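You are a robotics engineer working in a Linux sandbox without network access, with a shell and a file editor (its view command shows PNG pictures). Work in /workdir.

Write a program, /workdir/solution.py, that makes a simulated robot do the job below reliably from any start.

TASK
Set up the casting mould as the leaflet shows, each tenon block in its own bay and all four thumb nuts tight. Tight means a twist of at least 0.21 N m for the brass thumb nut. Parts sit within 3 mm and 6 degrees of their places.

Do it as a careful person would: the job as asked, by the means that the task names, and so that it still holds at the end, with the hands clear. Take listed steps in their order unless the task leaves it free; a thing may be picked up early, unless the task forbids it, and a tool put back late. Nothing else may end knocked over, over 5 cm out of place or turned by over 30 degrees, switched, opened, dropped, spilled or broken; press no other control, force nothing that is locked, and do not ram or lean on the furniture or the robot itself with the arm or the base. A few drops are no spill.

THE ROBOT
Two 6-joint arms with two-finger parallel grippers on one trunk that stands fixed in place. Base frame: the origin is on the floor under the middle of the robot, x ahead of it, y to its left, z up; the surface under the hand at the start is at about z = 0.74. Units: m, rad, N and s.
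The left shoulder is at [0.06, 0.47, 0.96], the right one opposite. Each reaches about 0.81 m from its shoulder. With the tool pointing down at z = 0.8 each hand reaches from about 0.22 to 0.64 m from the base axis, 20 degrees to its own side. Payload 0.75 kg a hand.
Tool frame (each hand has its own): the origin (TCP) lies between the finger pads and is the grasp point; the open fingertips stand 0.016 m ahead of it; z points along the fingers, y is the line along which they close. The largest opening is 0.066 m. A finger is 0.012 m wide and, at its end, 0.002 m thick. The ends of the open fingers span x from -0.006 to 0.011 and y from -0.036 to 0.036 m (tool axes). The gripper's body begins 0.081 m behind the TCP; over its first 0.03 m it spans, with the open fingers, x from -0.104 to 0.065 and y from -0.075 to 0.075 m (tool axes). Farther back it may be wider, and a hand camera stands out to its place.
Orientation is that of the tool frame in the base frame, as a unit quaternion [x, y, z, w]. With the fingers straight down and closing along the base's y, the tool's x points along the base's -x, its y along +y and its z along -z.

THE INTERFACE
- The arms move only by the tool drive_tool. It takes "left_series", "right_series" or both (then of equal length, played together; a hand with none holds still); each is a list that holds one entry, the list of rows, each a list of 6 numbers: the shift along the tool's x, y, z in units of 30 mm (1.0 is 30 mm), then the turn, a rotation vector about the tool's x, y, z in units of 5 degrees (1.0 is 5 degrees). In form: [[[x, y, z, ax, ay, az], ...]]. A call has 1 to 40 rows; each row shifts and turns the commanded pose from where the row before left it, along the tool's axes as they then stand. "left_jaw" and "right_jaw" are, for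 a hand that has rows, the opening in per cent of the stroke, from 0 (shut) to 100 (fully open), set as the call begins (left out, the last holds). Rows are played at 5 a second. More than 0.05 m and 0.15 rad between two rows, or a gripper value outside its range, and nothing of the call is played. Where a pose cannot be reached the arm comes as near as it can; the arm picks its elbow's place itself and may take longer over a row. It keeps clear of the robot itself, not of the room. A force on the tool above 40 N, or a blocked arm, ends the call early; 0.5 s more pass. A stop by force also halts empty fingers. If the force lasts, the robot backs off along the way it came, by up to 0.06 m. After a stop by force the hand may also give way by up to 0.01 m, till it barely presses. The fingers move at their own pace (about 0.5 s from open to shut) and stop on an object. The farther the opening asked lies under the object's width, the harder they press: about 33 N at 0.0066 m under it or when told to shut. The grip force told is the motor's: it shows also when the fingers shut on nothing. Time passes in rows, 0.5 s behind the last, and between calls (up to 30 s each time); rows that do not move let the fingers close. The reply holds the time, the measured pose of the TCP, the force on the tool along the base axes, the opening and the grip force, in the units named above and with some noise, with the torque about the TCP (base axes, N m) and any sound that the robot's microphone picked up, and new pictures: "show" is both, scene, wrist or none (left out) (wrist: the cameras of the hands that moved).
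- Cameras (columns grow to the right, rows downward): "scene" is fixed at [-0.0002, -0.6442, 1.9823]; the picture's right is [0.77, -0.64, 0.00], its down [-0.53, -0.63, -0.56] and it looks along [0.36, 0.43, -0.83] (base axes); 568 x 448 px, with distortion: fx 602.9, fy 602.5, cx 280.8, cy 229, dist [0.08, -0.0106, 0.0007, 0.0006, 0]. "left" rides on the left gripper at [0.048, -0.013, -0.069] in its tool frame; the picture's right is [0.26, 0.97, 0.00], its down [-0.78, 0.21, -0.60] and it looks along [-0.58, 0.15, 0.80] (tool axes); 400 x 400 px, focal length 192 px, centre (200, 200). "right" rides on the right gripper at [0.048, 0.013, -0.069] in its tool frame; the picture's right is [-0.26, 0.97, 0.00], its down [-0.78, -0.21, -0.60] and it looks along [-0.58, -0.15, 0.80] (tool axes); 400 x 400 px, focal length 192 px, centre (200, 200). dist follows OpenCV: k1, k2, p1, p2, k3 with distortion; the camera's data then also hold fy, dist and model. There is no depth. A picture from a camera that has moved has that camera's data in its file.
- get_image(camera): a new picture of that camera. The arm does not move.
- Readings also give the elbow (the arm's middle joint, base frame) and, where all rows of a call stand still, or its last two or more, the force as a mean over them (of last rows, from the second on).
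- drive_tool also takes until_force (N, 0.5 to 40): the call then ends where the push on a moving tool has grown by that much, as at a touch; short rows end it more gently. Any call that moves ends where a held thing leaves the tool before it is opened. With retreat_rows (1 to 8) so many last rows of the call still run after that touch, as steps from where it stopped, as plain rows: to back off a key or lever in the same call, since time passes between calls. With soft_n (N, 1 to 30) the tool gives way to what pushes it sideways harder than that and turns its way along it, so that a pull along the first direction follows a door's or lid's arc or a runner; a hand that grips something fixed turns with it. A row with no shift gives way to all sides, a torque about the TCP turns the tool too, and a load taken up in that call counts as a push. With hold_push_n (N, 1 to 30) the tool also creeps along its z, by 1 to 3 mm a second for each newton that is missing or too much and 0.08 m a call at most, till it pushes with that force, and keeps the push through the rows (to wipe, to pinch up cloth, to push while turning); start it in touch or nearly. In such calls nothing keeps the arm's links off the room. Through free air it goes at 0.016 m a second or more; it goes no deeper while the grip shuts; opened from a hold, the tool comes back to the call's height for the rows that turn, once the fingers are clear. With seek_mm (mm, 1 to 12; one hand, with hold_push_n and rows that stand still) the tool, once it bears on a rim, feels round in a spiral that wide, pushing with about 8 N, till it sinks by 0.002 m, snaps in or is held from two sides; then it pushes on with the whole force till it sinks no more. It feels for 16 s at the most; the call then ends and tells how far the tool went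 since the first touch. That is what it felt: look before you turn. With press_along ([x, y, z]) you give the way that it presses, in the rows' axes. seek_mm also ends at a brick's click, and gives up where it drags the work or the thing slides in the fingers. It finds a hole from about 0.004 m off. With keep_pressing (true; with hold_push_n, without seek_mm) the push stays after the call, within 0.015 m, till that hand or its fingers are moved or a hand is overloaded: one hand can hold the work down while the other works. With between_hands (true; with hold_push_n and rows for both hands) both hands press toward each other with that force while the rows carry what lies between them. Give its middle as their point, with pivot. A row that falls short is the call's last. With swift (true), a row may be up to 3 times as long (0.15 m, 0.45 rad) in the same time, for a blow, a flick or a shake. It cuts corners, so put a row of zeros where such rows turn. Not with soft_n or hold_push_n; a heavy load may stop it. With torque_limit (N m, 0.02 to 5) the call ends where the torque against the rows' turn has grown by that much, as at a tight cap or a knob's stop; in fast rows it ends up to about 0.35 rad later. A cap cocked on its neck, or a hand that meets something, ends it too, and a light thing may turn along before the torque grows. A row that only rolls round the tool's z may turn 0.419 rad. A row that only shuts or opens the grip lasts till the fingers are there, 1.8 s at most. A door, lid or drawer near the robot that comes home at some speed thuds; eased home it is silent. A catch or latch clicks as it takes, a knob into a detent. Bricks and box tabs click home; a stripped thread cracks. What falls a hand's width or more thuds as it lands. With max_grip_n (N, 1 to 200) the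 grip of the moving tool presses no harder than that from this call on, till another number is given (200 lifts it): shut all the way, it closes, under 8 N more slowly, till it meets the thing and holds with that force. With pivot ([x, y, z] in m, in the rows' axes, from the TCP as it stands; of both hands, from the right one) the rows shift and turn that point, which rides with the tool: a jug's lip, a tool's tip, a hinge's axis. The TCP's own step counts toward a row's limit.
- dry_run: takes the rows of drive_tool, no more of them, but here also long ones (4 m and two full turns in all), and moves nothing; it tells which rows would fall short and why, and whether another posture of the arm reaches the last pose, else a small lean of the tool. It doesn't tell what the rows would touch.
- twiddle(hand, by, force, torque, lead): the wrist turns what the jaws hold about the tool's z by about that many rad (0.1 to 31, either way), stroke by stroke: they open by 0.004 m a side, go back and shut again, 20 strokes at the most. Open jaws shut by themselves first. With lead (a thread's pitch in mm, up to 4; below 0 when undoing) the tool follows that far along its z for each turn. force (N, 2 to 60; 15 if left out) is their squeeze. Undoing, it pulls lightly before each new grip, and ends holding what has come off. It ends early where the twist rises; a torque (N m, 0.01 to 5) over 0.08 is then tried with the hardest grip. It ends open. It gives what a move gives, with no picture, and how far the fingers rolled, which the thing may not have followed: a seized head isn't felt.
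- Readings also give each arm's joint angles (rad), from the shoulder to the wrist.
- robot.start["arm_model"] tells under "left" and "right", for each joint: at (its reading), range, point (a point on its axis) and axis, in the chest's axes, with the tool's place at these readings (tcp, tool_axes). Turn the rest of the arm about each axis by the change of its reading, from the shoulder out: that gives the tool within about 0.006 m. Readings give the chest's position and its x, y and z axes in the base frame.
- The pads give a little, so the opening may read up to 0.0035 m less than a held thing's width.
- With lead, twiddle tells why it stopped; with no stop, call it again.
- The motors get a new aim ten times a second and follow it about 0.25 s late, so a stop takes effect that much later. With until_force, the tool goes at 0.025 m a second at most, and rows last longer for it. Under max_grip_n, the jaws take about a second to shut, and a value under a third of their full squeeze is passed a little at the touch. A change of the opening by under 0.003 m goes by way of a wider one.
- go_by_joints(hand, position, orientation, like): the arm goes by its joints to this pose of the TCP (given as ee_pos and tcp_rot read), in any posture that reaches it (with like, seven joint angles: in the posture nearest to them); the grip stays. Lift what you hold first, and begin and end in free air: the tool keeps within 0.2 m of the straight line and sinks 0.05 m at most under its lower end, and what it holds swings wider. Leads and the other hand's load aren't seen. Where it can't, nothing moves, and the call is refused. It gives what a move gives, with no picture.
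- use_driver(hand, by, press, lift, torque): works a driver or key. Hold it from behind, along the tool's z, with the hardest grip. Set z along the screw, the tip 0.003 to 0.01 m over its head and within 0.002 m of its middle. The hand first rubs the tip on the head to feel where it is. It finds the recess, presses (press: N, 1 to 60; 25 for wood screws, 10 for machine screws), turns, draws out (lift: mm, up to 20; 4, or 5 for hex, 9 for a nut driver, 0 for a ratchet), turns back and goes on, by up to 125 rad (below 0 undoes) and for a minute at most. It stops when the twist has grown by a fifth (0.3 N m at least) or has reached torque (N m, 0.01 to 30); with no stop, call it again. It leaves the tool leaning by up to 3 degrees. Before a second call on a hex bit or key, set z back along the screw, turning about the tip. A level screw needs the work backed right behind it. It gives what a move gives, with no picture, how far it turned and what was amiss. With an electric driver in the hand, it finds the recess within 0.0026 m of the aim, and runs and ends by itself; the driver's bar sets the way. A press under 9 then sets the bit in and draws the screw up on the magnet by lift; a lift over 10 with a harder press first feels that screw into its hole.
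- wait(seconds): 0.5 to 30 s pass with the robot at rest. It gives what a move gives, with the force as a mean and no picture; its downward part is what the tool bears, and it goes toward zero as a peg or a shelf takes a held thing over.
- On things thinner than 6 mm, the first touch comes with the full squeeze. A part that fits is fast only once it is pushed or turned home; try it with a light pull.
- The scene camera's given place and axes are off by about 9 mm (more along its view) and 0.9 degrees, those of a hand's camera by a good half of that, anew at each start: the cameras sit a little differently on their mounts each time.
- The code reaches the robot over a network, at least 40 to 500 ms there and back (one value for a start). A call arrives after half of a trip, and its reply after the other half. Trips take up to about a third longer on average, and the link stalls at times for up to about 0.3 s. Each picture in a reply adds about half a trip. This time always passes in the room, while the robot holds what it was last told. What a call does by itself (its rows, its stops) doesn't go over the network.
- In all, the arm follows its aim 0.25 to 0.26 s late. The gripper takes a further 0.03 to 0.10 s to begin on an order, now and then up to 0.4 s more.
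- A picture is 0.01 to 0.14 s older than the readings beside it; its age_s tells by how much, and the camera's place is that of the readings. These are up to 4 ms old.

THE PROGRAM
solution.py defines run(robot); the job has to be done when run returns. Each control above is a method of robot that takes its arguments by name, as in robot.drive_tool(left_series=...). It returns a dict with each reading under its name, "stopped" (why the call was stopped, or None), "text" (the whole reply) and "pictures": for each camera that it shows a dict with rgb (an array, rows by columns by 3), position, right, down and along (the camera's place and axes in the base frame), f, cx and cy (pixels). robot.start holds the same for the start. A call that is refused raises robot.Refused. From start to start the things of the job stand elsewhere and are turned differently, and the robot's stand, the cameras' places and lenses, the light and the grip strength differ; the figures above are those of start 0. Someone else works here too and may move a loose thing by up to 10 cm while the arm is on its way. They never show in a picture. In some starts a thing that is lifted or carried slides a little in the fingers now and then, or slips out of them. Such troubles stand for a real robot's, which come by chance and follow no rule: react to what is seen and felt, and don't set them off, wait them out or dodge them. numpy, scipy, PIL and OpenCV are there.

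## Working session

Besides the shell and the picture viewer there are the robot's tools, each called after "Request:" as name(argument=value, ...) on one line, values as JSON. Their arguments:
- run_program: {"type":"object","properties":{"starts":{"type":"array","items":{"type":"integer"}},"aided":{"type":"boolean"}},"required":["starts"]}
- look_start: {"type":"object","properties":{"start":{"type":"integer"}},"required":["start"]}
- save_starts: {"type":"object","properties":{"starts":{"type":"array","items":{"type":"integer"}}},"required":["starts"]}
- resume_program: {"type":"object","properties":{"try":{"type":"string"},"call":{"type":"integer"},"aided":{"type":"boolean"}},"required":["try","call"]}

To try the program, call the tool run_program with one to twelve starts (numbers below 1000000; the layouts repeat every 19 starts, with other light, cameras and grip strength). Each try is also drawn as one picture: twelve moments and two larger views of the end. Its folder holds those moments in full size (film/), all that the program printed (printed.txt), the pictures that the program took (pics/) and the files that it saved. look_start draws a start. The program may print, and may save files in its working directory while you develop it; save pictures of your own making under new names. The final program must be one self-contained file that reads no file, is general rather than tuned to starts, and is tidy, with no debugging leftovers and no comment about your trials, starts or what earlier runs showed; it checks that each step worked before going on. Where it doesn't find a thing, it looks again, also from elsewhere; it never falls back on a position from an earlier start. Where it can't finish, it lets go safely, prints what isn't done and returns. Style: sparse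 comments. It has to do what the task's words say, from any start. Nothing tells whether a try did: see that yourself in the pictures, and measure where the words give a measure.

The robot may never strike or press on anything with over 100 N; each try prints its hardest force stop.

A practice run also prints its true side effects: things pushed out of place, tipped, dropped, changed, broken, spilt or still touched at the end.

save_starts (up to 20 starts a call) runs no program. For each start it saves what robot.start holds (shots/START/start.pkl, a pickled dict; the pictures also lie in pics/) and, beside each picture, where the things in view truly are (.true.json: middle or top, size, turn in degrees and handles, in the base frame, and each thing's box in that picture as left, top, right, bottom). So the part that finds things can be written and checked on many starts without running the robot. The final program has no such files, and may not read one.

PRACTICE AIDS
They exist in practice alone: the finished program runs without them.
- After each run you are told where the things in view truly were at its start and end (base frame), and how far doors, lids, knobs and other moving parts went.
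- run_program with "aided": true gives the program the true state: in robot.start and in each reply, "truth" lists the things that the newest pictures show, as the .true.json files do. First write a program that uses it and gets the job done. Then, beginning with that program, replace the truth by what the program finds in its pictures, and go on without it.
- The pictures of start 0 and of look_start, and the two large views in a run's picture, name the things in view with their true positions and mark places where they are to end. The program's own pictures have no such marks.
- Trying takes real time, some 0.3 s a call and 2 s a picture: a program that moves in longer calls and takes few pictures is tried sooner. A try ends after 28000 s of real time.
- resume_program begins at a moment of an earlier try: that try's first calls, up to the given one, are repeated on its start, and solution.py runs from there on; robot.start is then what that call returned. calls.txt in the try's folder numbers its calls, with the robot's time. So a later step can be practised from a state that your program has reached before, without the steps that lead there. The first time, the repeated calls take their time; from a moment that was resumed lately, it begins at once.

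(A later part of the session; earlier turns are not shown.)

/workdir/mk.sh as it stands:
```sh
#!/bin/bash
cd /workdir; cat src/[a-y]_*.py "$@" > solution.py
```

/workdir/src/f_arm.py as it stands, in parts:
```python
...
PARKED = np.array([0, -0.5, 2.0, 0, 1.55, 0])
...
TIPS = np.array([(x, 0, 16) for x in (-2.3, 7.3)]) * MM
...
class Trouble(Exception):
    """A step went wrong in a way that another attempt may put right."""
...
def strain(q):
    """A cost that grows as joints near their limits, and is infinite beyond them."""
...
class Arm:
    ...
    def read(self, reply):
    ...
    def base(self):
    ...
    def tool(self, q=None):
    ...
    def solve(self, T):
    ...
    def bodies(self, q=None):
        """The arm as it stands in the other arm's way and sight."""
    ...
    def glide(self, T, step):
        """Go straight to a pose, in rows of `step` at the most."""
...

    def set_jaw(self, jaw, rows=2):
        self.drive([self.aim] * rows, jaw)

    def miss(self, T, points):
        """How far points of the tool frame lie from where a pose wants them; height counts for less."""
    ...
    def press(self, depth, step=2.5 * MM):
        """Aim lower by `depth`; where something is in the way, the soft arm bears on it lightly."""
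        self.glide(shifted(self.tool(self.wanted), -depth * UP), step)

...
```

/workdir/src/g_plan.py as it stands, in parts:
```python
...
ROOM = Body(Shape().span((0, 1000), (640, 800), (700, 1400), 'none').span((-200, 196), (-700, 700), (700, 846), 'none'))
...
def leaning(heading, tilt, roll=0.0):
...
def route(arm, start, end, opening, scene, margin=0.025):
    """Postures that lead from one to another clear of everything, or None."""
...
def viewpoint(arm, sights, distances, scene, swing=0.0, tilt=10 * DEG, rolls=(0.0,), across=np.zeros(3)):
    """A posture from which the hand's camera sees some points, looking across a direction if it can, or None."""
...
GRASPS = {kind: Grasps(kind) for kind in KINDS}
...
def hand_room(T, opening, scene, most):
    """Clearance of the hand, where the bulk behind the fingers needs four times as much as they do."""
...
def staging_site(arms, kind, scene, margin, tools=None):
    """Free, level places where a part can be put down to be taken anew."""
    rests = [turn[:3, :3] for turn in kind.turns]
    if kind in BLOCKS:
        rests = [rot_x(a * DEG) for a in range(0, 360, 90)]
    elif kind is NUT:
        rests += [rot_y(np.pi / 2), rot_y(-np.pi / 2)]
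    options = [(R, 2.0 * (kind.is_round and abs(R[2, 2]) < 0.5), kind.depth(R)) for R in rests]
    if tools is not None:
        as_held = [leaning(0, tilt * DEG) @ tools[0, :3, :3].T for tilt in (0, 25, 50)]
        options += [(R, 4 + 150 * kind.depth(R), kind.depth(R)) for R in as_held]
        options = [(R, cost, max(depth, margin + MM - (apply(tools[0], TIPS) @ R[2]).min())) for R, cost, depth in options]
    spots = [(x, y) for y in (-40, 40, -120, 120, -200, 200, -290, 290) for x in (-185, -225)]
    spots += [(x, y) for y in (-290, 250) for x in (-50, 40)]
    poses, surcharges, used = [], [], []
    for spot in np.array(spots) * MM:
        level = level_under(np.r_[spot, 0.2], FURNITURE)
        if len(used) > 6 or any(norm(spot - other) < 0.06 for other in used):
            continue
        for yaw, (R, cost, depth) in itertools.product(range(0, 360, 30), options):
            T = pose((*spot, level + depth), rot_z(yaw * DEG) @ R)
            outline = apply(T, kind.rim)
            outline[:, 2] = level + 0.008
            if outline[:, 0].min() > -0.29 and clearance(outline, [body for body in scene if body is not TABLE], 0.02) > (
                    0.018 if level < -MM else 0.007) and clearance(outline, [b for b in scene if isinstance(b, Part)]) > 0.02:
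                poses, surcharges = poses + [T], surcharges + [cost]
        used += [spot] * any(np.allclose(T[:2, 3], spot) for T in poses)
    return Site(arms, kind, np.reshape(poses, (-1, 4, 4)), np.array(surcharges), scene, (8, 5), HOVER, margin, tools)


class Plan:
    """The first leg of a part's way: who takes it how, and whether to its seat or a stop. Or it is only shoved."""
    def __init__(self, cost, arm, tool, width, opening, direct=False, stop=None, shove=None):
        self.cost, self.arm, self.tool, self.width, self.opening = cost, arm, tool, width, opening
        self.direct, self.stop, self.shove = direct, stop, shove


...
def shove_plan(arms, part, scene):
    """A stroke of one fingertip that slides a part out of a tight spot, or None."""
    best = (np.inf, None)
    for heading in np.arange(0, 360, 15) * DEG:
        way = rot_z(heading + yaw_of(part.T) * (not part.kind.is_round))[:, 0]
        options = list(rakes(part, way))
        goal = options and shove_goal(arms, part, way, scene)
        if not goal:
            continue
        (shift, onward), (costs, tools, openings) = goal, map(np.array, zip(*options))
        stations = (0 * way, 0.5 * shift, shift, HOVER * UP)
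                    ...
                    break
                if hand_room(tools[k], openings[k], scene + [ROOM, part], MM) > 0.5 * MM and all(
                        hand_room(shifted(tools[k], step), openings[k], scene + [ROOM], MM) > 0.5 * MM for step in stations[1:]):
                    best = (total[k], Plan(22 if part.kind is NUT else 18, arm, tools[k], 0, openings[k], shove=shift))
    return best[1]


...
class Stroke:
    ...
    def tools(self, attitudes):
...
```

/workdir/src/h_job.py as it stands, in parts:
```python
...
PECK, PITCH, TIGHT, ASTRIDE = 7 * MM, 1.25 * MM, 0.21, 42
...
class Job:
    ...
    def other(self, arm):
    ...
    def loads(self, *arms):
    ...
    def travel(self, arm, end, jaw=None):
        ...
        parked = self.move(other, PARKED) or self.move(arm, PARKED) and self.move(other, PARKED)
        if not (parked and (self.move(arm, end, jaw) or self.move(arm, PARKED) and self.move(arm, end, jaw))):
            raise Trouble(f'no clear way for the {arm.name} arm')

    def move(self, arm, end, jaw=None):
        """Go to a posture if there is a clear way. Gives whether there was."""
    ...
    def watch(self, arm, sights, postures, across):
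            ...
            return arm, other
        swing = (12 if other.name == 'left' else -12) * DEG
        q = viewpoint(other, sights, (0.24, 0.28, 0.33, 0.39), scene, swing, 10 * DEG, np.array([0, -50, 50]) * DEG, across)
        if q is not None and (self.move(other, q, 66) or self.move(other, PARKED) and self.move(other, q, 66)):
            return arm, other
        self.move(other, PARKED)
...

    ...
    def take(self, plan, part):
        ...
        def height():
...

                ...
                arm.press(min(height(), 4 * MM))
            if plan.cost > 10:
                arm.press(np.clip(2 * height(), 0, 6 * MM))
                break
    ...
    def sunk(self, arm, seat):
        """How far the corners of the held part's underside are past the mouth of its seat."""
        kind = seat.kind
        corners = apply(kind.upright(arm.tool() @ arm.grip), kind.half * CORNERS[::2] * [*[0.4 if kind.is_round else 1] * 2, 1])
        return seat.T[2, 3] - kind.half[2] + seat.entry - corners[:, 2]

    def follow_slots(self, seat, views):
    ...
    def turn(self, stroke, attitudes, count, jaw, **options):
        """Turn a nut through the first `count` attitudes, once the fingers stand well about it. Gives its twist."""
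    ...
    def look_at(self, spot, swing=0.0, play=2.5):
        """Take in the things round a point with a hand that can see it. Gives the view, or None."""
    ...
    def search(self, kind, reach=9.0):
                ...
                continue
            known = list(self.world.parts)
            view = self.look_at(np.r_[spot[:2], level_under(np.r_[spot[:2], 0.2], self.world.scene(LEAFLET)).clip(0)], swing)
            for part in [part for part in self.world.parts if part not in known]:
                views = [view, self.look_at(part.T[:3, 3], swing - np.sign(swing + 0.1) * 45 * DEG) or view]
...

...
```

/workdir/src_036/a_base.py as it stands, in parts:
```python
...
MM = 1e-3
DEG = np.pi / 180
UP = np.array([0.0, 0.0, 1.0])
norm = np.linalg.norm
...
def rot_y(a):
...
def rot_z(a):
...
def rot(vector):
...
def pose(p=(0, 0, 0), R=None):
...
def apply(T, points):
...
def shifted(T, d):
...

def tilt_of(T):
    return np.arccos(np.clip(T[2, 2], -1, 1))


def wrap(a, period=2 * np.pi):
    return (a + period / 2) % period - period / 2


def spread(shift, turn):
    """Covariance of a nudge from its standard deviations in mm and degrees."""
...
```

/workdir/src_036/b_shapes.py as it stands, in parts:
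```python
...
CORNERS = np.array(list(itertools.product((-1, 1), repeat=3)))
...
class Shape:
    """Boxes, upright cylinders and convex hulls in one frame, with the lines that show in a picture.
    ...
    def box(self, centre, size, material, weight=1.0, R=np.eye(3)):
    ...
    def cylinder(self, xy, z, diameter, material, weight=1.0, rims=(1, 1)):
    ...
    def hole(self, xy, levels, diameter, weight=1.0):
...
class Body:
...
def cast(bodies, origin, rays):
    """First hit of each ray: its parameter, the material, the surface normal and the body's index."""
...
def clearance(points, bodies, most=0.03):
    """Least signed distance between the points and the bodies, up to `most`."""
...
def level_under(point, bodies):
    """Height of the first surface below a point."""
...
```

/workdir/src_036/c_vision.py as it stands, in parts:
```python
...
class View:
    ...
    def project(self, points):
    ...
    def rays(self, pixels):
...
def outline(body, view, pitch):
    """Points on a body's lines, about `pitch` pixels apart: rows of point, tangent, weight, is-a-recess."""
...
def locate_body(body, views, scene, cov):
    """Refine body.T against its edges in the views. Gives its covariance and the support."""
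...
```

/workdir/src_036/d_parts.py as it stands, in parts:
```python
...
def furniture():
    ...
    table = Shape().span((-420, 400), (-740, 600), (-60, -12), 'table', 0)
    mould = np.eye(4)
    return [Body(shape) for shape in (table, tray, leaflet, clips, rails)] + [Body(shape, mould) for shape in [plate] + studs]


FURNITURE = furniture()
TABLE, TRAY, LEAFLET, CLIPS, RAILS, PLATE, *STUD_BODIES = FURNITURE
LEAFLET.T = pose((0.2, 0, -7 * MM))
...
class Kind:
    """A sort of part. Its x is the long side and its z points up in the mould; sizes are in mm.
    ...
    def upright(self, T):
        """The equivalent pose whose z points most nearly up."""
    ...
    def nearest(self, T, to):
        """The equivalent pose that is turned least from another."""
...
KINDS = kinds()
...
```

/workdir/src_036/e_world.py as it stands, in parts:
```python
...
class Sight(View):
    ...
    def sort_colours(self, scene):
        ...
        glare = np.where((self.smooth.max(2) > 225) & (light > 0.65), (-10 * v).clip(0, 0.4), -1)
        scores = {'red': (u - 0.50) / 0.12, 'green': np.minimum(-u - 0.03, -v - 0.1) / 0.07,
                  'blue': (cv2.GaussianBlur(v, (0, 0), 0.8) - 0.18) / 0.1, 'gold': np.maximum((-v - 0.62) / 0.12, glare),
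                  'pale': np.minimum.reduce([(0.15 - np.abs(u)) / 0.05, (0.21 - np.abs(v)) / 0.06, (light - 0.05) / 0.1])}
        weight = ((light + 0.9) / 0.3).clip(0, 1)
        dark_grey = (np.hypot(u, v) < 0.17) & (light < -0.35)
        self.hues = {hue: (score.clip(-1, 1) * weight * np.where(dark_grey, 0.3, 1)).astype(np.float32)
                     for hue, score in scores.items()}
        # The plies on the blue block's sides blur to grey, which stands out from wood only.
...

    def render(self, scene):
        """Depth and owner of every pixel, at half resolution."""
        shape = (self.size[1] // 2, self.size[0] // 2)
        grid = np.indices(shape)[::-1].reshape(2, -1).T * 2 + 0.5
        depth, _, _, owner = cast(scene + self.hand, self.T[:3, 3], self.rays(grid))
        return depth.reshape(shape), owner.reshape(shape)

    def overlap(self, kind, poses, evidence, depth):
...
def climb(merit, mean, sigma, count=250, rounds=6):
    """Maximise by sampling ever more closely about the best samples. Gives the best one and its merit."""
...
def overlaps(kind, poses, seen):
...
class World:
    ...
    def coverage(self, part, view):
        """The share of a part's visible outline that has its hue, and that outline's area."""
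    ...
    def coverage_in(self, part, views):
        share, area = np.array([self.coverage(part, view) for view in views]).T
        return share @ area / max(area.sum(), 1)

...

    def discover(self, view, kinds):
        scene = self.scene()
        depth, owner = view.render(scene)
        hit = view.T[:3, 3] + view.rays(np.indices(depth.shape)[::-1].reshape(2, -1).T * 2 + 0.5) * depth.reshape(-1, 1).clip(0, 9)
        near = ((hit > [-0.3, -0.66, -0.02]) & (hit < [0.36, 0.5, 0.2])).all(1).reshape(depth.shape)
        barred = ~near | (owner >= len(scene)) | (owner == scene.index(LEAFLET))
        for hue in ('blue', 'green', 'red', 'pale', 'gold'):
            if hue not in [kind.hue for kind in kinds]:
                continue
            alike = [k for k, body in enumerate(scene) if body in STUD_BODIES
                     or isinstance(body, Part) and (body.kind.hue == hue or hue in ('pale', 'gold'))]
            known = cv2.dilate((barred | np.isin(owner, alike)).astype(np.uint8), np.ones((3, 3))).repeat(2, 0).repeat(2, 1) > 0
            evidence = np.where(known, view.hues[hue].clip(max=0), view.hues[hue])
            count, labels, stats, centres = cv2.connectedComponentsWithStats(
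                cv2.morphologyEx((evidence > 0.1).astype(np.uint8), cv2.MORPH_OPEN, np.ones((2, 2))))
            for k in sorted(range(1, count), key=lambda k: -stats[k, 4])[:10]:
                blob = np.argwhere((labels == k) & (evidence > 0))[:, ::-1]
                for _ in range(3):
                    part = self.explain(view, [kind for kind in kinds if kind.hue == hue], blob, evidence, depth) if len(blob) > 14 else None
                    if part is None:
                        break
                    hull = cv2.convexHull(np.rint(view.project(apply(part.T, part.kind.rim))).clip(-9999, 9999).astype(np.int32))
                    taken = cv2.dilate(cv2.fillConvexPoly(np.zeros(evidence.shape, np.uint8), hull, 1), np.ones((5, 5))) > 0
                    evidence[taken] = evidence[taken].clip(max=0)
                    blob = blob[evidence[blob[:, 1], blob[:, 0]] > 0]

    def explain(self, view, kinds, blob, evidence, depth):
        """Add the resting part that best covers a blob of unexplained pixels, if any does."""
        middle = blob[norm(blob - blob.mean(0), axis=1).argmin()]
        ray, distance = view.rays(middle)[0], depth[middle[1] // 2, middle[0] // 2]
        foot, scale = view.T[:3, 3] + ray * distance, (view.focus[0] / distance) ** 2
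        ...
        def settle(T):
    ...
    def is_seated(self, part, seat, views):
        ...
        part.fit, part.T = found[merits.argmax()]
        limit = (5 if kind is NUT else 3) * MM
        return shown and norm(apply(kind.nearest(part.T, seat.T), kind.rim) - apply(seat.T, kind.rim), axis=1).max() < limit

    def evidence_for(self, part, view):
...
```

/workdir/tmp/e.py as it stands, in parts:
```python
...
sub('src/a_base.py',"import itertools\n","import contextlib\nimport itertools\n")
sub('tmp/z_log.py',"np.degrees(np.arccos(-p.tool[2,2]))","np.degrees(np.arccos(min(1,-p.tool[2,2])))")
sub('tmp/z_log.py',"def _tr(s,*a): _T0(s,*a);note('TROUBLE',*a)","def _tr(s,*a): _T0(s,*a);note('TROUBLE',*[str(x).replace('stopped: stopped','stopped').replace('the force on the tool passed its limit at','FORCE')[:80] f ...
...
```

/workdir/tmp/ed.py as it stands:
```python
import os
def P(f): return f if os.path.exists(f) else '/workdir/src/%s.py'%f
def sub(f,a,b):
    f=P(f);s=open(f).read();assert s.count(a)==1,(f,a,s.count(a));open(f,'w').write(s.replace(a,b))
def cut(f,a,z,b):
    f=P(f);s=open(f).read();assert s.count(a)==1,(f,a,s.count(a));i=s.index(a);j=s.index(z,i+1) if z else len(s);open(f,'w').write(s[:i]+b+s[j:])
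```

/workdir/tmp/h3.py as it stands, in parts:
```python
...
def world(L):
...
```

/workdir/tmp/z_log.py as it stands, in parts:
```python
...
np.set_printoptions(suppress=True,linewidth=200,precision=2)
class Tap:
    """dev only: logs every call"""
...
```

```bash
cd /workdir; awk 'length>120{print FILENAME":"FNR": "$0}' src/*.py; python3 -m pyflakes --version 2>&1 | head -1; python3 - <<'EOF'
import re,glob,collections
s=''.join(open(f).read() for f in sorted(glob.glob('/workdir/src/[a-y]_*.py')))
import ast
t=ast.parse(s)
names=collections.Counter(re.findall(r'[A-Za-z_]\w*',s))
for n in ast.walk(t):
    if isinstance(n,(ast.FunctionDef,ast.ClassDef)) and names[n.name]<2: print('unused',n.name)
    if isinstance(n,ast.Name) and isinstance(n.ctx,ast.Store) and names[n.id]<2: print('unused var',n.id)
    if isinstance(n,ast.Attribute) and isinstance(n.ctx,ast.Store) and len(re.findall(r'\.'+n.attr+r'\b',s))<2: print('unused attr',n.attr)
for n in ast.walk(t):
    if isinstance(n,ast.FunctionDef):
        src=ast.get_source_segment(s,n);c=collections.Counter(re.findall(r'[A-Za-z_]\w*',src))
        for a in n.args.args:
            if c[a.arg]<2 and a.arg!='self': print('unused arg',n.name,a.arg)
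        for m in ast.walk(n):
            if isinstance(m,ast.Name) and isinstance(m.ctx,ast.Store) and c[m.id]<2 and m.id!='_': print('unused local',n.name,m.id)
EOF
```

```text
src/b_shapes.py:134:     near = (middles + reaches > [body.shape.low for body in bodies]) & (middles - reaches < [body.shape.high for body in bodies])
src/c_vision.py:52:             self.filtered[grain] = cv2.morphologyEx(cv2.morphologyEx(self.smooth, cv2.MORPH_OPEN, kernel), cv2.MORPH_CLOSE, kernel)
src/c_vision.py:54:         found = cv2.remap(self.filtered[grain], flat[..., 0], flat[..., 1], cv2.INTER_LINEAR, borderMode=cv2.BORDER_REPLICATE)
src/c_vision.py:76:         first, last = np.arctan2(first, distance) + 1.5 / view.focus[0], np.arctan2(last, distance) - 1.5 / view.focus[0]
src/c_vision.py:131:         crowded = (stuff[:2] != stuff[2:]).any(0) | ((normal[:2] * normal[2:]).sum(2) < 0.5).any(0) & (stuff[:2] > 0).all(0)
src/d_parts.py:36:     return [Body(shape) for shape in (table, tray, leaflet, clips, rails)] + [Body(shape, mould) for shape in [plate] + studs]
src/d_parts.py:59:             self.rim = np.array([(r * np.cos(a), r * np.sin(a), z) for a in np.arange(0, 360, 15) * DEG for r, z in profile])
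src/d_parts.py:90:         T = max((T @ turn for turn in self.turns), key=lambda U: (U[:3, :3] * to[:3, :3]).sum(0)[2 * self.is_round:].sum())
src/d_parts.py:103:     blocks = [Kind(f'{colour} tenon block', 1, colour, (45, 32, 32), Shape(3.4).box((0, 0, 0), (43.8, 30.8, 30.8), colour),
src/d_parts.py:111:     nut = Shape().cylinder((0, 0), (-2, 8), 30, 'brass').cylinder((0, 0), (-8, -2), 15, 'brass').hole((0, 0), (-8, 8), 8.5)
src/d_parts.py:183:     return np.array([(16, 4.8, 0, 2), (-26, 16, 2, 21), (-48, 28, 4, 26), (-81, 22, 6, 26)]) + [0, 0, opening / 2, opening / 2]
src/e_world.py:17:                   'blue': (cv2.GaussianBlur(v, (0, 0), 0.8) - 0.18) / 0.1, 'gold': np.maximum((-v - 0.62) / 0.12, glare),
src/e_world.py:18:                   'pale': np.minimum.reduce([(0.15 - np.abs(u)) / 0.05, (0.21 - np.abs(v)) / 0.06, (light - 0.05) / 0.1])}
src/e_world.py:99:     x, _ = climb(lambda x: overlaps(kind, poses(x), seen)[0], (*near[:2], 0), sigma, *((70, 5) if kind.is_round else (150, 7)))
src/e_world.py:122:         ups = [np.r_[unit(up[:2] + 1e-9) * norm(R[2, :2]), (R @ turn[:3, :3])[2, 2]] for R in kind.rests for turn in kind.turns]
src/e_world.py:144:         on_tray, on_plate = (((local > body.shape.low) & (local < body.shape.high))[..., :2].all(2) for body in (TRAY, PLATE))
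src/e_world.py:214:             part.fit, part.racked = locate_body(part, views, self.scene(), spread((1, 2, 0.2), (0.3, 0.3, 0.7)))[1], True
src/e_world.py:228:         self.discover(view, [kind for kind in KINDS if sum(part.kind is kind and (part.racked or bool(part.seat)) for part in self.parts) < kind.count])
src/e_world.py:233:         hit = view.T[:3, 3] + view.rays(np.indices(depth.shape)[::-1].reshape(2, -1).T * 2 + 0.5) * depth.reshape(-1, 1).clip(0, 9)
src/e_world.py:241:             known = cv2.dilate((barred | np.isin(owner, alike)).astype(np.uint8), np.ones((3, 3))).repeat(2, 0).repeat(2, 1) > 0
src/e_world.py:248:                     part = self.explain(view, [kind for kind in kinds if kind.hue == hue], blob, evidence, depth) if len(blob) > 14 else None
src/e_world.py:251:                     hull = cv2.convexHull(np.rint(view.project(apply(part.T, part.kind.rim))).clip(-9999, 9999).astype(np.int32))
src/e_world.py:252:                     taken = cv2.dilate(cv2.fillConvexPoly(np.zeros(evidence.shape, np.uint8), hull, 1), np.ones((5, 5))) > 0
src/e_world.py:328:             for T in rested + [rested[0] @ pose(R=rot_z(np.pi / (1 + (kind in BLOCKS))))] * (kind in BLOCKS + [END_WALL]):
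src/e_world.py:335:             results = [(fit, bonus + score / max(scores.max(), 1), T) for (fit, bonus, T), score in zip(results, scores)]
src/e_world.py:407:         return shown and norm(apply(kind.nearest(part.T, seat.T), kind.rim) - apply(seat.T, kind.rim), axis=1).max() < limit
src/e_world.py:414:         alike = [k for k, body in enumerate(scene) if body is LEAFLET or body in self.parts and body.kind.hue == part.kind.hue]
src/e_world.py:421:         grid = np.dstack([*np.meshgrid(np.linspace(-15, 15, 9), np.linspace(-11, 11, 33), indexing='ij'), np.full((9, 33), 16)])
src/f_arm.py:54:     return np.stack([waist, shoulder, elbow, np.arctan2(W[..., 1, 0], -W[..., 2, 0]), np.arccos(W[..., 0, 0].clip(-1, 1)),
src/f_arm.py:68:     return np.array([0, 0.036 * reach, 0.009, 0, 0, 0]) - way * np.array([0.004, 0.027 * reach, 0.008, 0.004, 0.004, 0.004])
src/g_plan.py:79:     cost = strain(q) + 2 * (swings - swing) ** 2 + 2 * (tilts - tilt) ** 2 + 0.3 * rolls ** 2 + 12 * (distances - distances.min())
src/g_plan.py:156:         self.kind, self.scene, self.gaps, self.margin, self.sag, self.known = kind, scene + [ROOM], gaps, margin, sag, {}
src/g_plan.py:182:             openings = [min(width + 2 * g, 66) for g in self.gaps] * int(hand_room(T, width, self.scene, margin) >= margin)
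src/g_plan.py:206:         poses, surcharges = poses + alike, surcharges + [abs(drop - 29 * (kind is BAY_WALL)) / 12 + abs(tilt) / 8] * len(alike)
src/g_plan.py:222:         options = [(R, cost, max(depth, margin + MM - (apply(tools[0], TIPS) @ R[2]).min())) for R, cost, depth in options]
src/g_plan.py:234:             if outline[:, 0].min() > -0.29 and clearance(outline, [body for body in scene if body is not TABLE], 0.02) > (
src/g_plan.py:235:                     0.018 if level < -MM else 0.007) and clearance(outline, [b for b in scene if isinstance(b, Part)]) > 0.02:
src/g_plan.py:340:         if clearance(outline + length * way, scene + [ROOM], 2 * MM) < room or abs(level_under(T[:3, 3], scene) - level) > 2 * MM:
src/g_plan.py:386:                         hand_room(shifted(tools[k], step), openings[k], scene + [ROOM], MM) > 0.5 * MM for step in stations[1:]):
src/g_plan.py:468:             attitudes = np.array([leaning(np.arctan2(outward[1], outward[0]) - k * self.STEP, lean) for k in range(-12, 13)])
src/h_job.py:10: DIPS = {END_WALL: ((3, 1.7), (2, 1.8)), BAY_WALL: ((3, 1.2), (1.2, 1.8)), **dict.fromkeys(BLOCKS, ((2.5, 2.5), (2.5, 2.5)))}
src/h_job.py:43:     steps = [(-3, 0, 1), (-1, 0, 1), (1, 0, 1), (3, 0, 1), (4.5, 0.3, 1), (5.5, 0.65, 1), (6.5, 1, 1), (8, 1, 1), (9, 0.9, 0.7),
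src/h_job.py:45:     return [pose(corner + share * (short + push) - short + min(depth, 1 + 3 * tilted) * MM * (way + UP) - depth * MM * UP,
src/h_job.py:90:         stations = route(arm, arm.q, end, max(arm.opening, jaw or 0), self.world.scene() + other.bodies() + self.loads(other))
src/h_job.py:150:         q = viewpoint(other, sights, (0.24, 0.28, 0.33, 0.39), scene, swing, 10 * DEG, np.array([0, -50, 50]) * DEG, across)
src/h_job.py:158:         first, picture = self.robot.start['pictures']['scene']['rgb'], self.robot.get_image(camera='scene')['pictures']['scene']
src/h_job.py:234:                 fits = hand_room(plan.tool, plan.opening, self.world.scene(), MM) > (-2 * MM if plan.cost > 10 else 0.2 * MM)
src/h_job.py:235:                 if fits and norm(change[:3]) < 0.015 and norm(change[3:]) < 0.2 and np.isfinite(strain(plan.arm.solve(plan.tool))):
src/h_job.py:274:             if arm.miss(shifted(plan.tool, height() * UP), TIPS) < (2.1 + 0.7 * tries) * MM and -2.5 * MM < height() < highest:
src/h_job.py:299:         if not (self.move(taker, standoff, width + 22) or self.move(taker, PARKED) and self.move(taker, standoff, width + 22)):
src/h_job.py:351:         corners = apply(kind.upright(arm.tool() @ arm.grip), kind.half * CORNERS[::2] * [*[0.4 if kind.is_round else 1] * 2, 1])
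src/h_job.py:397:         """Whether a bay wall hangs in both its slots. Shoved along them, it leans on one and may have left the other."""
src/h_job.py:592:         for arm in sorted(self.arms, key=lambda arm: norm(arm.base[:3, 3] - spot) + np.sign(arm.base[1, 3]) * swing / 4):
src/h_job.py:593:             q = viewpoint(arm, spot[None], (0.22, 0.27, 0.33), self.world.scene(), swing, 15 * DEG, np.array([0, -40, 40]) * DEG)
src/h_job.py:612:             view = self.look_at(np.r_[spot[:2], level_under(np.r_[spot[:2], 0.2], self.world.scene(LEAFLET)).clip(0)], swing)
src/h_job.py:621:         seats = [seat for step, cover in ((blocks, bays), (ends + bays, bars)) if not any(seat.part for seat in cover) for seat in step]
src/h_job.py:702:                 proof = f'{seat.twist:.2f} N m were read' if seat.twist >= TIGHT else 'the full grip turns it no farther'
python3.13: No module named pyflakes
unused tilt_of
unused wrap
unused __str__
unused __call__
unused var RAILS
unused var centres
unused local discover centres
unused local review share
```

```bash
cd /workdir; cp -r src src_pre_tidy; cd tmp; cat > e_t2.py <<'EOF'
from ed import *
sub('a_base','''def tilt_of(T):
    return np.arccos(np.clip(T[2, 2], -1, 1))


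def wrap(a, period=2 * np.pi):
    return (a + period / 2) % period - period / 2


''','')
sub('z_log.py','''class Tap:''','''def tilt_of(T): return np.arccos(np.clip(T[2,2],-1,1))
def wrap(a,period=2*np.pi): return (a+period/2)%period-period/2
class Tap:''')
sub('b_shapes','''    near = (middles + reaches > [body.shape.low for body in bodies]) & (middles - reaches < [body.shape.high for body in bodies])
''','''    near = middles + reaches > [body.shape.low for body in bodies]
    near &= middles - reaches < [body.shape.high for body in bodies]
''')
sub('c_vision','''            self.filtered[grain] = cv2.morphologyEx(cv2.morphologyEx(self.smooth, cv2.MORPH_OPEN, kernel), cv2.MORPH_CLOSE, kernel)
        flat = pixels.reshape(len(pixels), -1, 2).astype(np.float32)
        found = cv2.remap(self.filtered[grain], flat[..., 0], flat[..., 1], cv2.INTER_LINEAR, borderMode=cv2.BORDER_REPLICATE)
''','''            opened = cv2.morphologyEx(self.smooth, cv2.MORPH_OPEN, kernel)
            self.filtered[grain] = cv2.morphologyEx(opened, cv2.MORPH_CLOSE, kernel)
        flat = pixels.reshape(len(pixels), -1, 2).astype(np.float32)
        found = cv2.remap(self.filtered[grain], flat[..., 0], flat[..., 1], cv2.INTER_LINEAR,
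                          borderMode=cv2.BORDER_REPLICATE)
''')
sub('c_vision','''        first, last = np.arctan2(first, distance) + 1.5 / view.focus[0], np.arctan2(last, distance) - 1.5 / view.focus[0]
''','''        first = np.arctan2(first, distance) + 1.5 / view.focus[0]
        last = np.arctan2(last, distance) - 1.5 / view.focus[0]
''')
sub('c_vision','''        crowded = (stuff[:2] != stuff[2:]).any(0) | ((normal[:2] * normal[2:]).sum(2) < 0.5).any(0) & (stuff[:2] > 0).all(0)
''','''        folded = ((normal[:2] * normal[2:]).sum(2) < 0.5).any(0) & (stuff[:2] > 0).all(0)
        crowded = (stuff[:2] != stuff[2:]).any(0) | folded
''')
sub('d_parts','''    mould = np.eye(4)
    return [Body(shape) for shape in (table, tray, leaflet, clips, rails)] + [Body(shape, mould) for shape in [plate] + studs]
''','''    shared_pose = np.eye(4)
    return ([Body(shape) for shape in (table, tray, leaflet, clips, rails)]
            + [Body(shape, shared_pose) for shape in [plate] + studs])
''')
sub('d_parts','CLIPS, RAILS, PLATE','CLIPS, _, PLATE')
sub('d_parts','''            self.rim = np.array([(r * np.cos(a), r * np.sin(a), z) for a in np.arange(0, 360, 15) * DEG for r, z in profile])
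''','''            self.rim = np.array([(r * np.cos(a), r * np.sin(a), z)
                                 for a in np.arange(0, 360, 15) * DEG for r, z in profile])
''')
sub('d_parts','''        T = max((T @ turn for turn in self.turns), key=lambda U: (U[:3, :3] * to[:3, :3]).sum(0)[2 * self.is_round:].sum())
''','''        axes = slice(2 if self.is_round else 0, 3)
        T = max((T @ turn for turn in self.turns), key=lambda U: (U[:3, axes] * to[:3, axes]).sum())
''')
sub('d_parts','''    blocks = [Kind(f'{colour} tenon block', 1, colour, (45, 32, 32), Shape(3.4).box((0, 0, 0), (43.8, 30.8, 30.8), colour),
                   flips, [rot_y(np.pi / 2)]) for colour in ('red', 'green', 'blue')]
''','''    blocks = [Kind(f'{colour} tenon block', 1, colour, (45, 32, 32),
                   Shape(3.4).box((0, 0, 0), (43.8, 30.8, 30.8), colour), flips, [rot_y(np.pi / 2)])
              for colour in ('red', 'green', 'blue')]
''')
sub('d_parts','''.cylinder((0, 0), (-8, -2), 15, 'brass').hole((0, 0), (-8, 8), 8.5)
''','''.cylinder((0, 0), (-8, -2), 15, 'brass')
    nut.hole((0, 0), (-8, 8), 8.5)
''')
sub('d_parts','''    return np.array([(16, 4.8, 0, 2), (-26, 16, 2, 21), (-48, 28, 4, 26), (-81, 22, 6, 26)]) + [0, 0, opening / 2, opening / 2]
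''','''    shut = np.array([(16, 4.8, 0, 2), (-26, 16, 2, 21), (-48, 28, 4, 26), (-81, 22, 6, 26)])
    return shut + [0, 0, opening / 2, opening / 2]
''')
sub('e_world','''        scores = {'red': (u - 0.50) / 0.12, 'green': np.minimum(-u - 0.03, -v - 0.1) / 0.07,
                  'blue': (cv2.GaussianBlur(v, (0, 0), 0.8) - 0.18) / 0.1, 'gold': np.maximum((-v - 0.62) / 0.12, glare),
                  'pale': np.minimum.reduce([(0.15 - np.abs(u)) / 0.05, (0.21 - np.abs(v)) / 0.06, (light - 0.05) / 0.1])}
''','''        scores = {
            'red': (u - 0.50) / 0.12,
            'green': np.minimum(-u - 0.03, -v - 0.1) / 0.07,
            'blue': (cv2.GaussianBlur(v, (0, 0), 0.8) - 0.18) / 0.1,
            'gold': np.maximum((-v - 0.62) / 0.12, glare),
            'pale': np.minimum.reduce([(0.15 - np.abs(u)) / 0.05, (0.21 - np.abs(v)) / 0.06, (light - 0.05) / 0.1])}
''')
sub('e_world','''    x, _ = climb(lambda x: overlaps(kind, poses(x), seen)[0], (*near[:2], 0), sigma, *((70, 5) if kind.is_round else (150, 7)))
''','''    effort = (70, 5) if kind.is_round else (150, 7)
    x, _ = climb(lambda x: overlaps(kind, poses(x), seen)[0], (*near[:2], 0), sigma, *effort)
''')
sub('e_world','''(R @ turn[:3, :3])[2, 2]] for R in kind.rests for turn in kind.turns]''','''(R @ turn[:3, :3])[2, 2]]
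               for R in kind.rests for turn in kind.turns]''')
sub('e_world','''[..., :2].all(2) for body in (TRAY, PLATE))''','''[..., :2].all(2)
                             for body in (TRAY, PLATE))''')
sub('e_world','''            part.fit, part.racked = locate_body(part, views, self.scene(), spread((1, 2, 0.2), (0.3, 0.3, 0.7)))[1], True
''','''            part.fit = locate_body(part, views, self.scene(), spread((1, 2, 0.2), (0.3, 0.3, 0.7)))[1]
            part.racked = True
''')
sub('e_world','''        self.discover(view, [kind for kind in KINDS if sum(part.kind is kind and (part.racked or bool(part.seat)) for part in self.parts) < kind.count])
''','''        settled = [part.kind for part in self.parts if part.racked or part.seat]
        self.discover(view, [kind for kind in KINDS if settled.count(kind) < kind.count])
''')
cut('e_world','    def discover(self, view, kinds):','    def explain(','''    def discover(self, view, kinds):
        """Add parts of some kinds where a view shows blobs of their hue that nothing known accounts for."""
        scene = self.scene()
        depth, owner = view.render(scene)
        hit = view.T[:3, 3] + view.coarse_rays() * depth.reshape(-1, 1).clip(0, 9)
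        near = ((hit > [-0.3, -0.66, -0.02]) & (hit < [0.36, 0.5, 0.2])).all(1).reshape(depth.shape)
        barred = ~near | (owner >= len(scene)) | (owner == scene.index(LEAFLET))
        for hue in ('blue', 'green', 'red', 'pale', 'gold'):
            sought = [kind for kind in kinds if kind.hue == hue]
            if not sought:
                continue
            alike = [k for k, body in enumerate(scene) if body in STUD_BODIES
                     or isinstance(body, Part) and (body.kind.hue == hue or hue in ('pale', 'gold'))]
            known = cv2.dilate((barred | np.isin(owner, alike)).astype(np.uint8), np.ones((3, 3))) > 0
            evidence = np.where(known.repeat(2, 0).repeat(2, 1), view.hues[hue].clip(max=0), view.hues[hue])
            count, labels, stats, _ = cv2.connectedComponentsWithStats(
                cv2.morphologyEx((evidence > 0.1).astype(np.uint8), cv2.MORPH_OPEN, np.ones((2, 2))))
            for k in sorted(range(1, count), key=lambda k: -stats[k, 4])[:10]:
                blob = np.argwhere((labels == k) & (evidence > 0))[:, ::-1]
                for _ in range(3):
                    part = self.explain(view, sought, blob, evidence, depth) if len(blob) > 14 else None
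                    if part is None:
                        break
                    rim = np.rint(view.project(apply(part.T, part.kind.rim))).clip(-9999, 9999).astype(np.int32)
                    covered = cv2.fillConvexPoly(np.zeros(evidence.shape, np.uint8), cv2.convexHull(rim), 1)
                    taken = cv2.dilate(covered, np.ones((5, 5))) > 0
                    evidence[taken] = evidence[taken].clip(max=0)
                    blob = blob[evidence[blob[:, 1], blob[:, 0]] > 0]

''')
sub('e_world','''    def render(self, scene):
        """Depth and owner of every pixel, at half resolution."""
        shape = (self.size[1] // 2, self.size[0] // 2)
        grid = np.indices(shape)[::-1].reshape(2, -1).T * 2 + 0.5
        depth, _, _, owner = cast(scene + self.hand, self.T[:3, 3], self.rays(grid))
        return depth.reshape(shape), owner.reshape(shape)
''','''    def coarse_rays(self):
        return self.rays(np.indices(self.size[::-1] // 2)[::-1].reshape(2, -1).T * 2 + 0.5)

    def render(self, scene):
        """Depth and owner of every pixel, at half resolution."""
        depth, _, _, owner = cast(scene + self.hand, self.T[:3, 3], self.coarse_rays())
        return depth.reshape(self.size[::-1] // 2), owner.reshape(self.size[::-1] // 2)
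''')
sub('e_world','''            share, area = np.array([self.coverage(part, view) for view in views]).T
            best = ''','''            area = np.array([self.coverage(part, view)[1] for view in views])
            best = ''')
sub('e_world','''            for T in rested + [rested[0] @ pose(R=rot_z(np.pi / (1 + (kind in BLOCKS))))] * (kind in BLOCKS + [END_WALL]):
                settle(T)
''','''            for T in rested:
                settle(T)
            if kind in BLOCKS or kind is END_WALL:
                settle(rested[0] @ pose(R=rot_z(np.pi if kind is END_WALL else np.pi / 2)))
''')
sub('e_world','''            results = [(fit, bonus + score / max(scores.max(), 1), T) for (fit, bonus, T), score in zip(results, scores)]
''','''            shares = scores / max(scores.max(), 1)
            results = [(fit, bonus + share, T) for (fit, bonus, T), share in zip(results, shares)]
''')
sub('e_world','''        limit = (5 if kind is NUT else 3) * MM
        return shown and norm(apply(kind.nearest(part.T, seat.T), kind.rim) - apply(seat.T, kind.rim), axis=1).max() < limit
''','''        astray = norm(apply(kind.nearest(part.T, seat.T), kind.rim) - apply(seat.T, kind.rim), axis=1).max()
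        return shown and astray < (5 if kind is NUT else 3) * MM
''')
sub('e_world','''        alike = [k for k, body in enumerate(scene) if body is LEAFLET or body in''','''        alike = [k for k, body in enumerate(scene)
                 if body is LEAFLET or body in''')
sub('e_world','''        grid = np.dstack([*np.meshgrid(np.linspace(-15, 15, 9), np.linspace(-11, 11, 33), indexing='ij'), np.full((9, 33), 16)])
        points, found = apply(T, grid * MM), [0.0]
''','''        x, y = np.meshgrid(np.linspace(-15, 15, 9), np.linspace(-11, 11, 33), indexing='ij')
        points, found = apply(T, np.dstack([x, y, np.full_like(x, 16)]) * MM), [0.0]
''')
sub('f_arm','''    return np.stack([waist, shoulder, elbow, np.arctan2(W[..., 1, 0], -W[..., 2, 0]), np.arccos(W[..., 0, 0].clip(-1, 1)),
                     np.arctan2(W[..., 0, 1], W[..., 0, 2])], -1)
''','''    return np.stack([waist, shoulder, elbow, np.arctan2(W[..., 1, 0], -W[..., 2, 0]),
                     np.arccos(W[..., 0, 0].clip(-1, 1)), np.arctan2(W[..., 0, 1], W[..., 0, 2])], -1)
''')
sub('f_arm','''    return np.array([0, 0.036 * reach, 0.009, 0, 0, 0]) - way * np.array([0.004, 0.027 * reach, 0.008, 0.004, 0.004, 0.004])
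''','''    sag = np.array([0, 0.036 * reach, 0.009, 0, 0, 0])
    return sag - way * np.array([0.004, 0.027 * reach, 0.008, 0.004, 0.004, 0.004])
''')
sub('f_arm','''    def set_jaw(self, jaw, rows=2):''','''    def rise(self, height, step=7 * MM):
        self.glide(shifted(self.tool(self.wanted), height * UP), step)

    def set_jaw(self, jaw, rows=2):''')
sub('f_arm','''        self.glide(shifted(self.tool(self.wanted), -depth * UP), step)''','''        self.rise(-depth, step)''')
sub('g_plan','''    cost = strain(q) + 2 * (swings - swing) ** 2 + 2 * (tilts - tilt) ** 2 + 0.3 * rolls ** 2 + 12 * (distances - distances.min())
    cost += 5 *''','''    cost = strain(q) + 2 * (swings - swing) ** 2 + 2 * (tilts - tilt) ** 2 + 0.3 * rolls ** 2
    cost += 12 * (distances - distances.min()) + 5 *''')
sub('g_plan','''        self.kind, self.scene, self.gaps, self.margin, self.sag, self.known = kind, scene + [ROOM], gaps, margin, sag, {}
        self.widths = GRASPS[kind].widths
''','''        self.kind, self.scene, self.gaps, self.margin, self.sag = kind, scene + [ROOM], gaps, margin, sag
        self.widths, self.known = GRASPS[kind].widths, {}
''')
sub('g_plan','''            openings = [min(width + 2 * g, 66) for g in self.gaps] * int(hand_room(T, width, self.scene, margin) >= margin)
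''','''            fits = hand_room(T, width, self.scene, margin) >= margin
            openings = [min(width + 2 * side, 66) for side in self.gaps if fits]
''')
sub('g_plan','''        poses, surcharges = poses + alike, surcharges + [abs(drop - 29 * (kind is BAY_WALL)) / 12 + abs(tilt) / 8] * len(alike)
''','''        poses += alike
        surcharges += [abs(drop - 29 * (kind is BAY_WALL)) / 12 + abs(tilt) / 8] * len(alike)
''')
sub('g_plan','''        options = [(R, cost, max(depth, margin + MM - (apply(tools[0], TIPS) @ R[2]).min())) for R, cost, depth in options]
''','''        tips = apply(tools[0], TIPS)
        options = [(R, cost, max(depth, margin + MM - (tips @ R[2]).min())) for R, cost, depth in options]
''')
sub('g_plan','''            if outline[:, 0].min() > -0.29 and clearance(outline, [body for body in scene if body is not TABLE], 0.02) > (
                    0.018 if level < -MM else 0.007) and clearance(outline, [b for b in scene if isinstance(b, Part)]) > 0.02:
''','''            if (outline[:, 0].min() > -0.29 and clearance(outline, things, 0.02) > (0.018 if level < -MM else 0.007)
                    and clearance(outline, parts) > 0.02):
''')
sub('g_plan','''    poses, surcharges, used = [], [], []
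''','''    things, parts = [body for body in scene if body is not TABLE], [body for body in scene if isinstance(body, Part)]
    poses, surcharges, used = [], [], []
''')
sub('g_plan','''        if clearance(outline + length * way, scene + [ROOM], 2 * MM) < room or abs(level_under(T[:3, 3], scene) - level) > 2 * MM:
''','''        blocked = clearance(outline + length * way, scene + [ROOM], 2 * MM) < room
        if blocked or abs(level_under(T[:3, 3], scene) - level) > 2 * MM:
''')
sub('g_plan','''                if hand_room(tools[k], openings[k], scene + [ROOM, part], MM) > 0.5 * MM and all(
                        hand_room(shifted(tools[k], step), openings[k], scene + [ROOM], MM) > 0.5 * MM for step in stations[1:]):
                    best = (total[k], Plan(22 if part.kind is NUT else 18, arm, tools[k], 0, openings[k], shove=shift))
''','''                T, opening = tools[k], openings[k]
                later = (hand_room(shifted(T, step), opening, scene + [ROOM], MM) > 0.5 * MM for step in stations[1:])
                if hand_room(T, opening, scene + [ROOM, part], MM) > 0.5 * MM and all(later):
                    best = (total[k], Plan(22 if part.kind is NUT else 18, arm, T, 0, opening, shove=shift))
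''')
sub('g_plan','''            attitudes = np.array([leaning(np.arctan2(outward[1], outward[0]) - k * self.STEP, lean) for k in range(-12, 13)])
''','''            heading = np.arctan2(outward[1], outward[0])
            attitudes = np.array([leaning(heading - k * self.STEP, lean) for k in range(-12, 13)])
''')
sub('g_plan','''        self.direct, self.stop, self.shove = direct, stop, shove
''','''        self.direct, self.stop, self.shove, self.is_awkward = direct, stop, shove, cost > 10
''')
sub('h_job','''DIPS = {END_WALL: ((3, 1.7), (2, 1.8)), BAY_WALL: ((3, 1.2), (1.2, 1.8)), **dict''','''DIPS = {END_WALL: ((3, 1.7), (2, 1.8)), BAY_WALL: ((3, 1.2), (1.2, 1.8)),
        **dict''')
sub('h_job','''    steps = [(-3, 0, 1), (-1, 0, 1), (1, 0, 1), (3, 0, 1), (4.5, 0.3, 1), (5.5, 0.65, 1), (6.5, 1, 1), (8, 1, 1), (9, 0.9, 0.7),
             (9, 0.7, 0.3), (9, 0.55, 0), (9, 0.5, 0)]
    return [pose(corner + share * (short + push) - short + min(depth, 1 + 3 * tilted) * MM * (way + UP) - depth * MM * UP,
                 rot(tilted * tilt)) @ pose(-corner) @ mouth for depth, share, tilted in steps]
''','''    poses = []
    for depth, share, tilted in ((-3, 0, 1), (-1, 0, 1), (1, 0, 1), (3, 0, 1), (4.5, 0.3, 1), (5.5, 0.65, 1),
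                                 (6.5, 1, 1), (8, 1, 1), (9, 0.9, 0.7), (9, 0.7, 0.3), (9, 0.55, 0), (9, 0.5, 0)):
        step = share * (short + push) - short + (min(depth, 1 + 3 * tilted) * (way + UP) - depth * UP) * MM
        poses.append(pose(corner + step, rot(tilted * tilt)) @ pose(-corner) @ mouth)
    return poses
''')
sub('h_job','''        stations = route(arm, arm.q, end, max(arm.opening, jaw or 0), self.world.scene() + other.bodies() + self.loads(other))
''','''        scene = self.world.scene() + other.bodies() + self.loads(other)
        stations = route(arm, arm.q, end, max(arm.opening, jaw or 0), scene)
''')
sub('h_job','''        if not (parked and (self.move(arm, end, jaw) or self.move(arm, PARKED) and self.move(arm, end, jaw))):
            raise Trouble(f'no clear way for the {arm.name} arm')
''','''        if not (parked and self.move_round(arm, end, jaw)):
            raise Trouble(f'no clear way for the {arm.name} arm')

    def move_round(self, arm, end, jaw):
        """Go to a posture, if need be by way of the parked one. Gives whether there was a way."""
        return self.move(arm, end, jaw) or self.move(arm, PARKED) and self.move(arm, end, jaw)
''')
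sub('h_job','''        swing = (12 if other.name == 'left' else -12) * DEG
        q = viewpoint(other, sights, (0.24, 0.28, 0.33, 0.39), scene, swing, 10 * DEG, np.array([0, -50, 50]) * DEG, across)
        if q is not None and (self.move(other, q, 66) or self.move(other, PARKED) and self.move(other, q, 66)):
''','''        swing, rolls = (12 if other.name == 'left' else -12) * DEG, np.array([0, -50, 50]) * DEG
        q = viewpoint(other, sights, (0.24, 0.28, 0.33, 0.39), scene, swing, 10 * DEG, rolls, across)
        if q is not None and self.move_round(other, q, 66):
''')
sub('h_job','''        first, picture = self.robot.start['pictures']['scene']['rgb'], self.robot.get_image(camera='scene')['pictures']['scene']
''','''        first = self.robot.start['pictures']['scene']['rgb']
        picture = self.robot.get_image(camera='scene')['pictures']['scene']
''')
sub('h_job','''                fits = hand_room(plan.tool, plan.opening, self.world.scene(), MM) > (-2 * MM if plan.cost > 10 else 0.2 * MM)
                if fits and norm(change[:3]) < 0.015 and norm(change[3:]) < 0.2 and np.isfinite(strain(plan.arm.solve(plan.tool))):
''','''                room = hand_room(plan.tool, plan.opening, self.world.scene(), MM)
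                fits = room > (-2 if plan.is_awkward else 0.2) * MM and np.isfinite(strain(plan.arm.solve(plan.tool)))
                if fits and norm(change[:3]) < 0.015 and norm(change[3:]) < 0.2:
''')
sub('h_job','''            if plan.cost > 10:
''','''            if plan.is_awkward:
''')
sub('h_job','''            if arm.miss(shifted(plan.tool, height() * UP), TIPS) < (2.1 + 0.7 * tries) * MM and -2.5 * MM < height() < highest:
''','''            astray = arm.miss(shifted(plan.tool, height() * UP), TIPS)
            if astray < (2.1 + 0.7 * tries) * MM and -2.5 * MM < height() < highest:
''')
sub('h_job','''        if not (self.move(taker, standoff, width + 22) or self.move(taker, PARKED) and self.move(taker, standoff, width + 22)):
''','''        if not self.move_round(taker, standoff, width + 22):
''')
sub('h_job','''        kind = seat.kind
        corners = apply(kind.upright(arm.tool() @ arm.grip), kind.half * CORNERS[::2] * [*[0.4 if kind.is_round else 1] * 2, 1])
''','''        kind = seat.kind
        underside = kind.half * CORNERS[::2] * ((0.4, 0.4, 1) if kind.is_round else 1)
        corners = apply(kind.upright(arm.tool() @ arm.grip), underside)
''')
sub('h_job','''Whether a bay wall hangs in both its slots. Shoved along them, it leans on one and may have left the other.''','''Whether a bay wall hangs in both its slots. Shoved along them, it may lean on one and have left the other.''' if 0 else '''Whether a bay wall hangs in both its slots. If it is pushed along them, it may have left one.''')
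sub('h_job','''        for arm in sorted(self.arms, key=lambda arm: norm(arm.base[:3, 3] - spot) + np.sign(arm.base[1, 3]) * swing / 4):
            q = viewpoint(arm, spot[None], (0.22, 0.27, 0.33), self.world.scene(), swing, 15 * DEG, np.array([0, -40, 40]) * DEG)
''','''        def cost(arm):
            return norm(arm.base[:3, 3] - spot) + np.sign(arm.base[1, 3]) * swing / 4

        for arm in sorted(self.arms, key=cost):
            q = viewpoint(arm, spot[None], (0.22, 0.27, 0.33), self.world.scene(), swing, 15 * DEG,
                          np.array([0, -40, 40]) * DEG)
''')
sub('h_job','''            known = list(self.world.parts)
            view = self.look_at(np.r_[spot[:2], level_under(np.r_[spot[:2], 0.2], self.world.scene(LEAFLET)).clip(0)], swing)
''','''            known, level = list(self.world.parts), level_under(np.r_[spot[:2], 0.2], self.world.scene(LEAFLET))
            view = self.look_at(np.r_[spot[:2], max(level, 0)], swing)
''')
sub('h_job','''        seats = [seat for step, cover in ((blocks, bays), (ends + bays, bars)) if not any(seat.part for seat in cover) for seat in step]
''','''        seats = [seat for step, cover in ((blocks, bays), (ends + bays, bars))
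                 if not any(seat.part for seat in cover) for seat in step]
''')
sub('h_job','''                proof = f'{seat.twist:.2f} N m were read' if seat.twist >= TIGHT else 'the full grip turns it no farther'
                print(f'The {seat} is tight: {proof}.')
''','''                sign = f'{seat.twist:.2f} N m were read' if seat.twist >= TIGHT else 'the full grip turns it no more'
                print(f'The {seat} is tight: {sign}.')
''')
s=open(P('h_job')).read()
import re
print(re.findall(r'arm\.glide\(shifted\(arm\.tool\(arm\.wanted\), (.*) \* UP\), (.*)\)',s))
s=re.sub(r'arm\.glide\(shifted\(arm\.tool\(arm\.wanted\), \((.*)\) \* UP\), (.*)\)',r'arm.rise(\1, \2)',s)
s=re.sub(r'arm\.glide\(shifted\(arm\.tool\(arm\.wanted\), (.*) \* UP\), 7 \* MM\)',r'arm.rise(\1)',s)
open(P('h_job'),'w').write(s)
EOF
python3 e_t2.py; cd ..; awk 'length>120{print FILENAME":"FNR": "$0}' src/*.py; grep -n "rise(" src/*.py; ./mk.sh; python3 -c "import solution"; cat tmp/sn.py
```

```text
[('(HOVER + 0.015 * is_on_plate(part))', '9 * MM'), ('rise', '7 * MM'), ('0.03', '7 * MM'), ('HOVER', '7 * MM'), ('HOVER', '7 * MM')]
src/f_arm.py:252:    def rise(self, height, step=7 * MM):
src/f_arm.py:296:        self.rise(-depth, step)
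src/h_job.py:301:        arm.rise(HOVER + 0.015 * is_on_plate(part), 9 * MM)
src/h_job.py:337:        arm.rise(rise)
src/h_job.py:546:            arm.rise(0.03)
src/h_job.py:568:        arm.rise(HOVER)
src/h_job.py:598:        arm.rise(HOVER)
import sys;sys.path.insert(0,'/workdir/tmp')
from rp import *
def restore_job(run,call=None):
    S=pickle.load(open(f'/workdir/runs/{run}/snaps.pkl','rb'));S=pickle.loads(S[call or max(S)])
    class R: start={**S['start'],'pictures':S['cams']}
    job=Job(R);PLATE.T[:]=S.get('plate',np.eye(4));LEAFLET.T,ROOM.T=S['leaflet'],S['room']
    def up(d):
        p=Part(KINDS[d['kind']],d['T']);p.__dict__.update({k:v for k,v in d.items() if k!='kind'});return p
    job.world.parts=P=[up(d) for d in S['parts']]
    for s,(d,k) in zip(job.seats,S['seats']):
        if k is not None: s.place=d['place'];s.part=P[k];P[k].seat=s
    for a,d in zip(job.arms,S['arms']): a.__dict__.update(d);a.held=d['held'] and up(d['held'])
    return job
```

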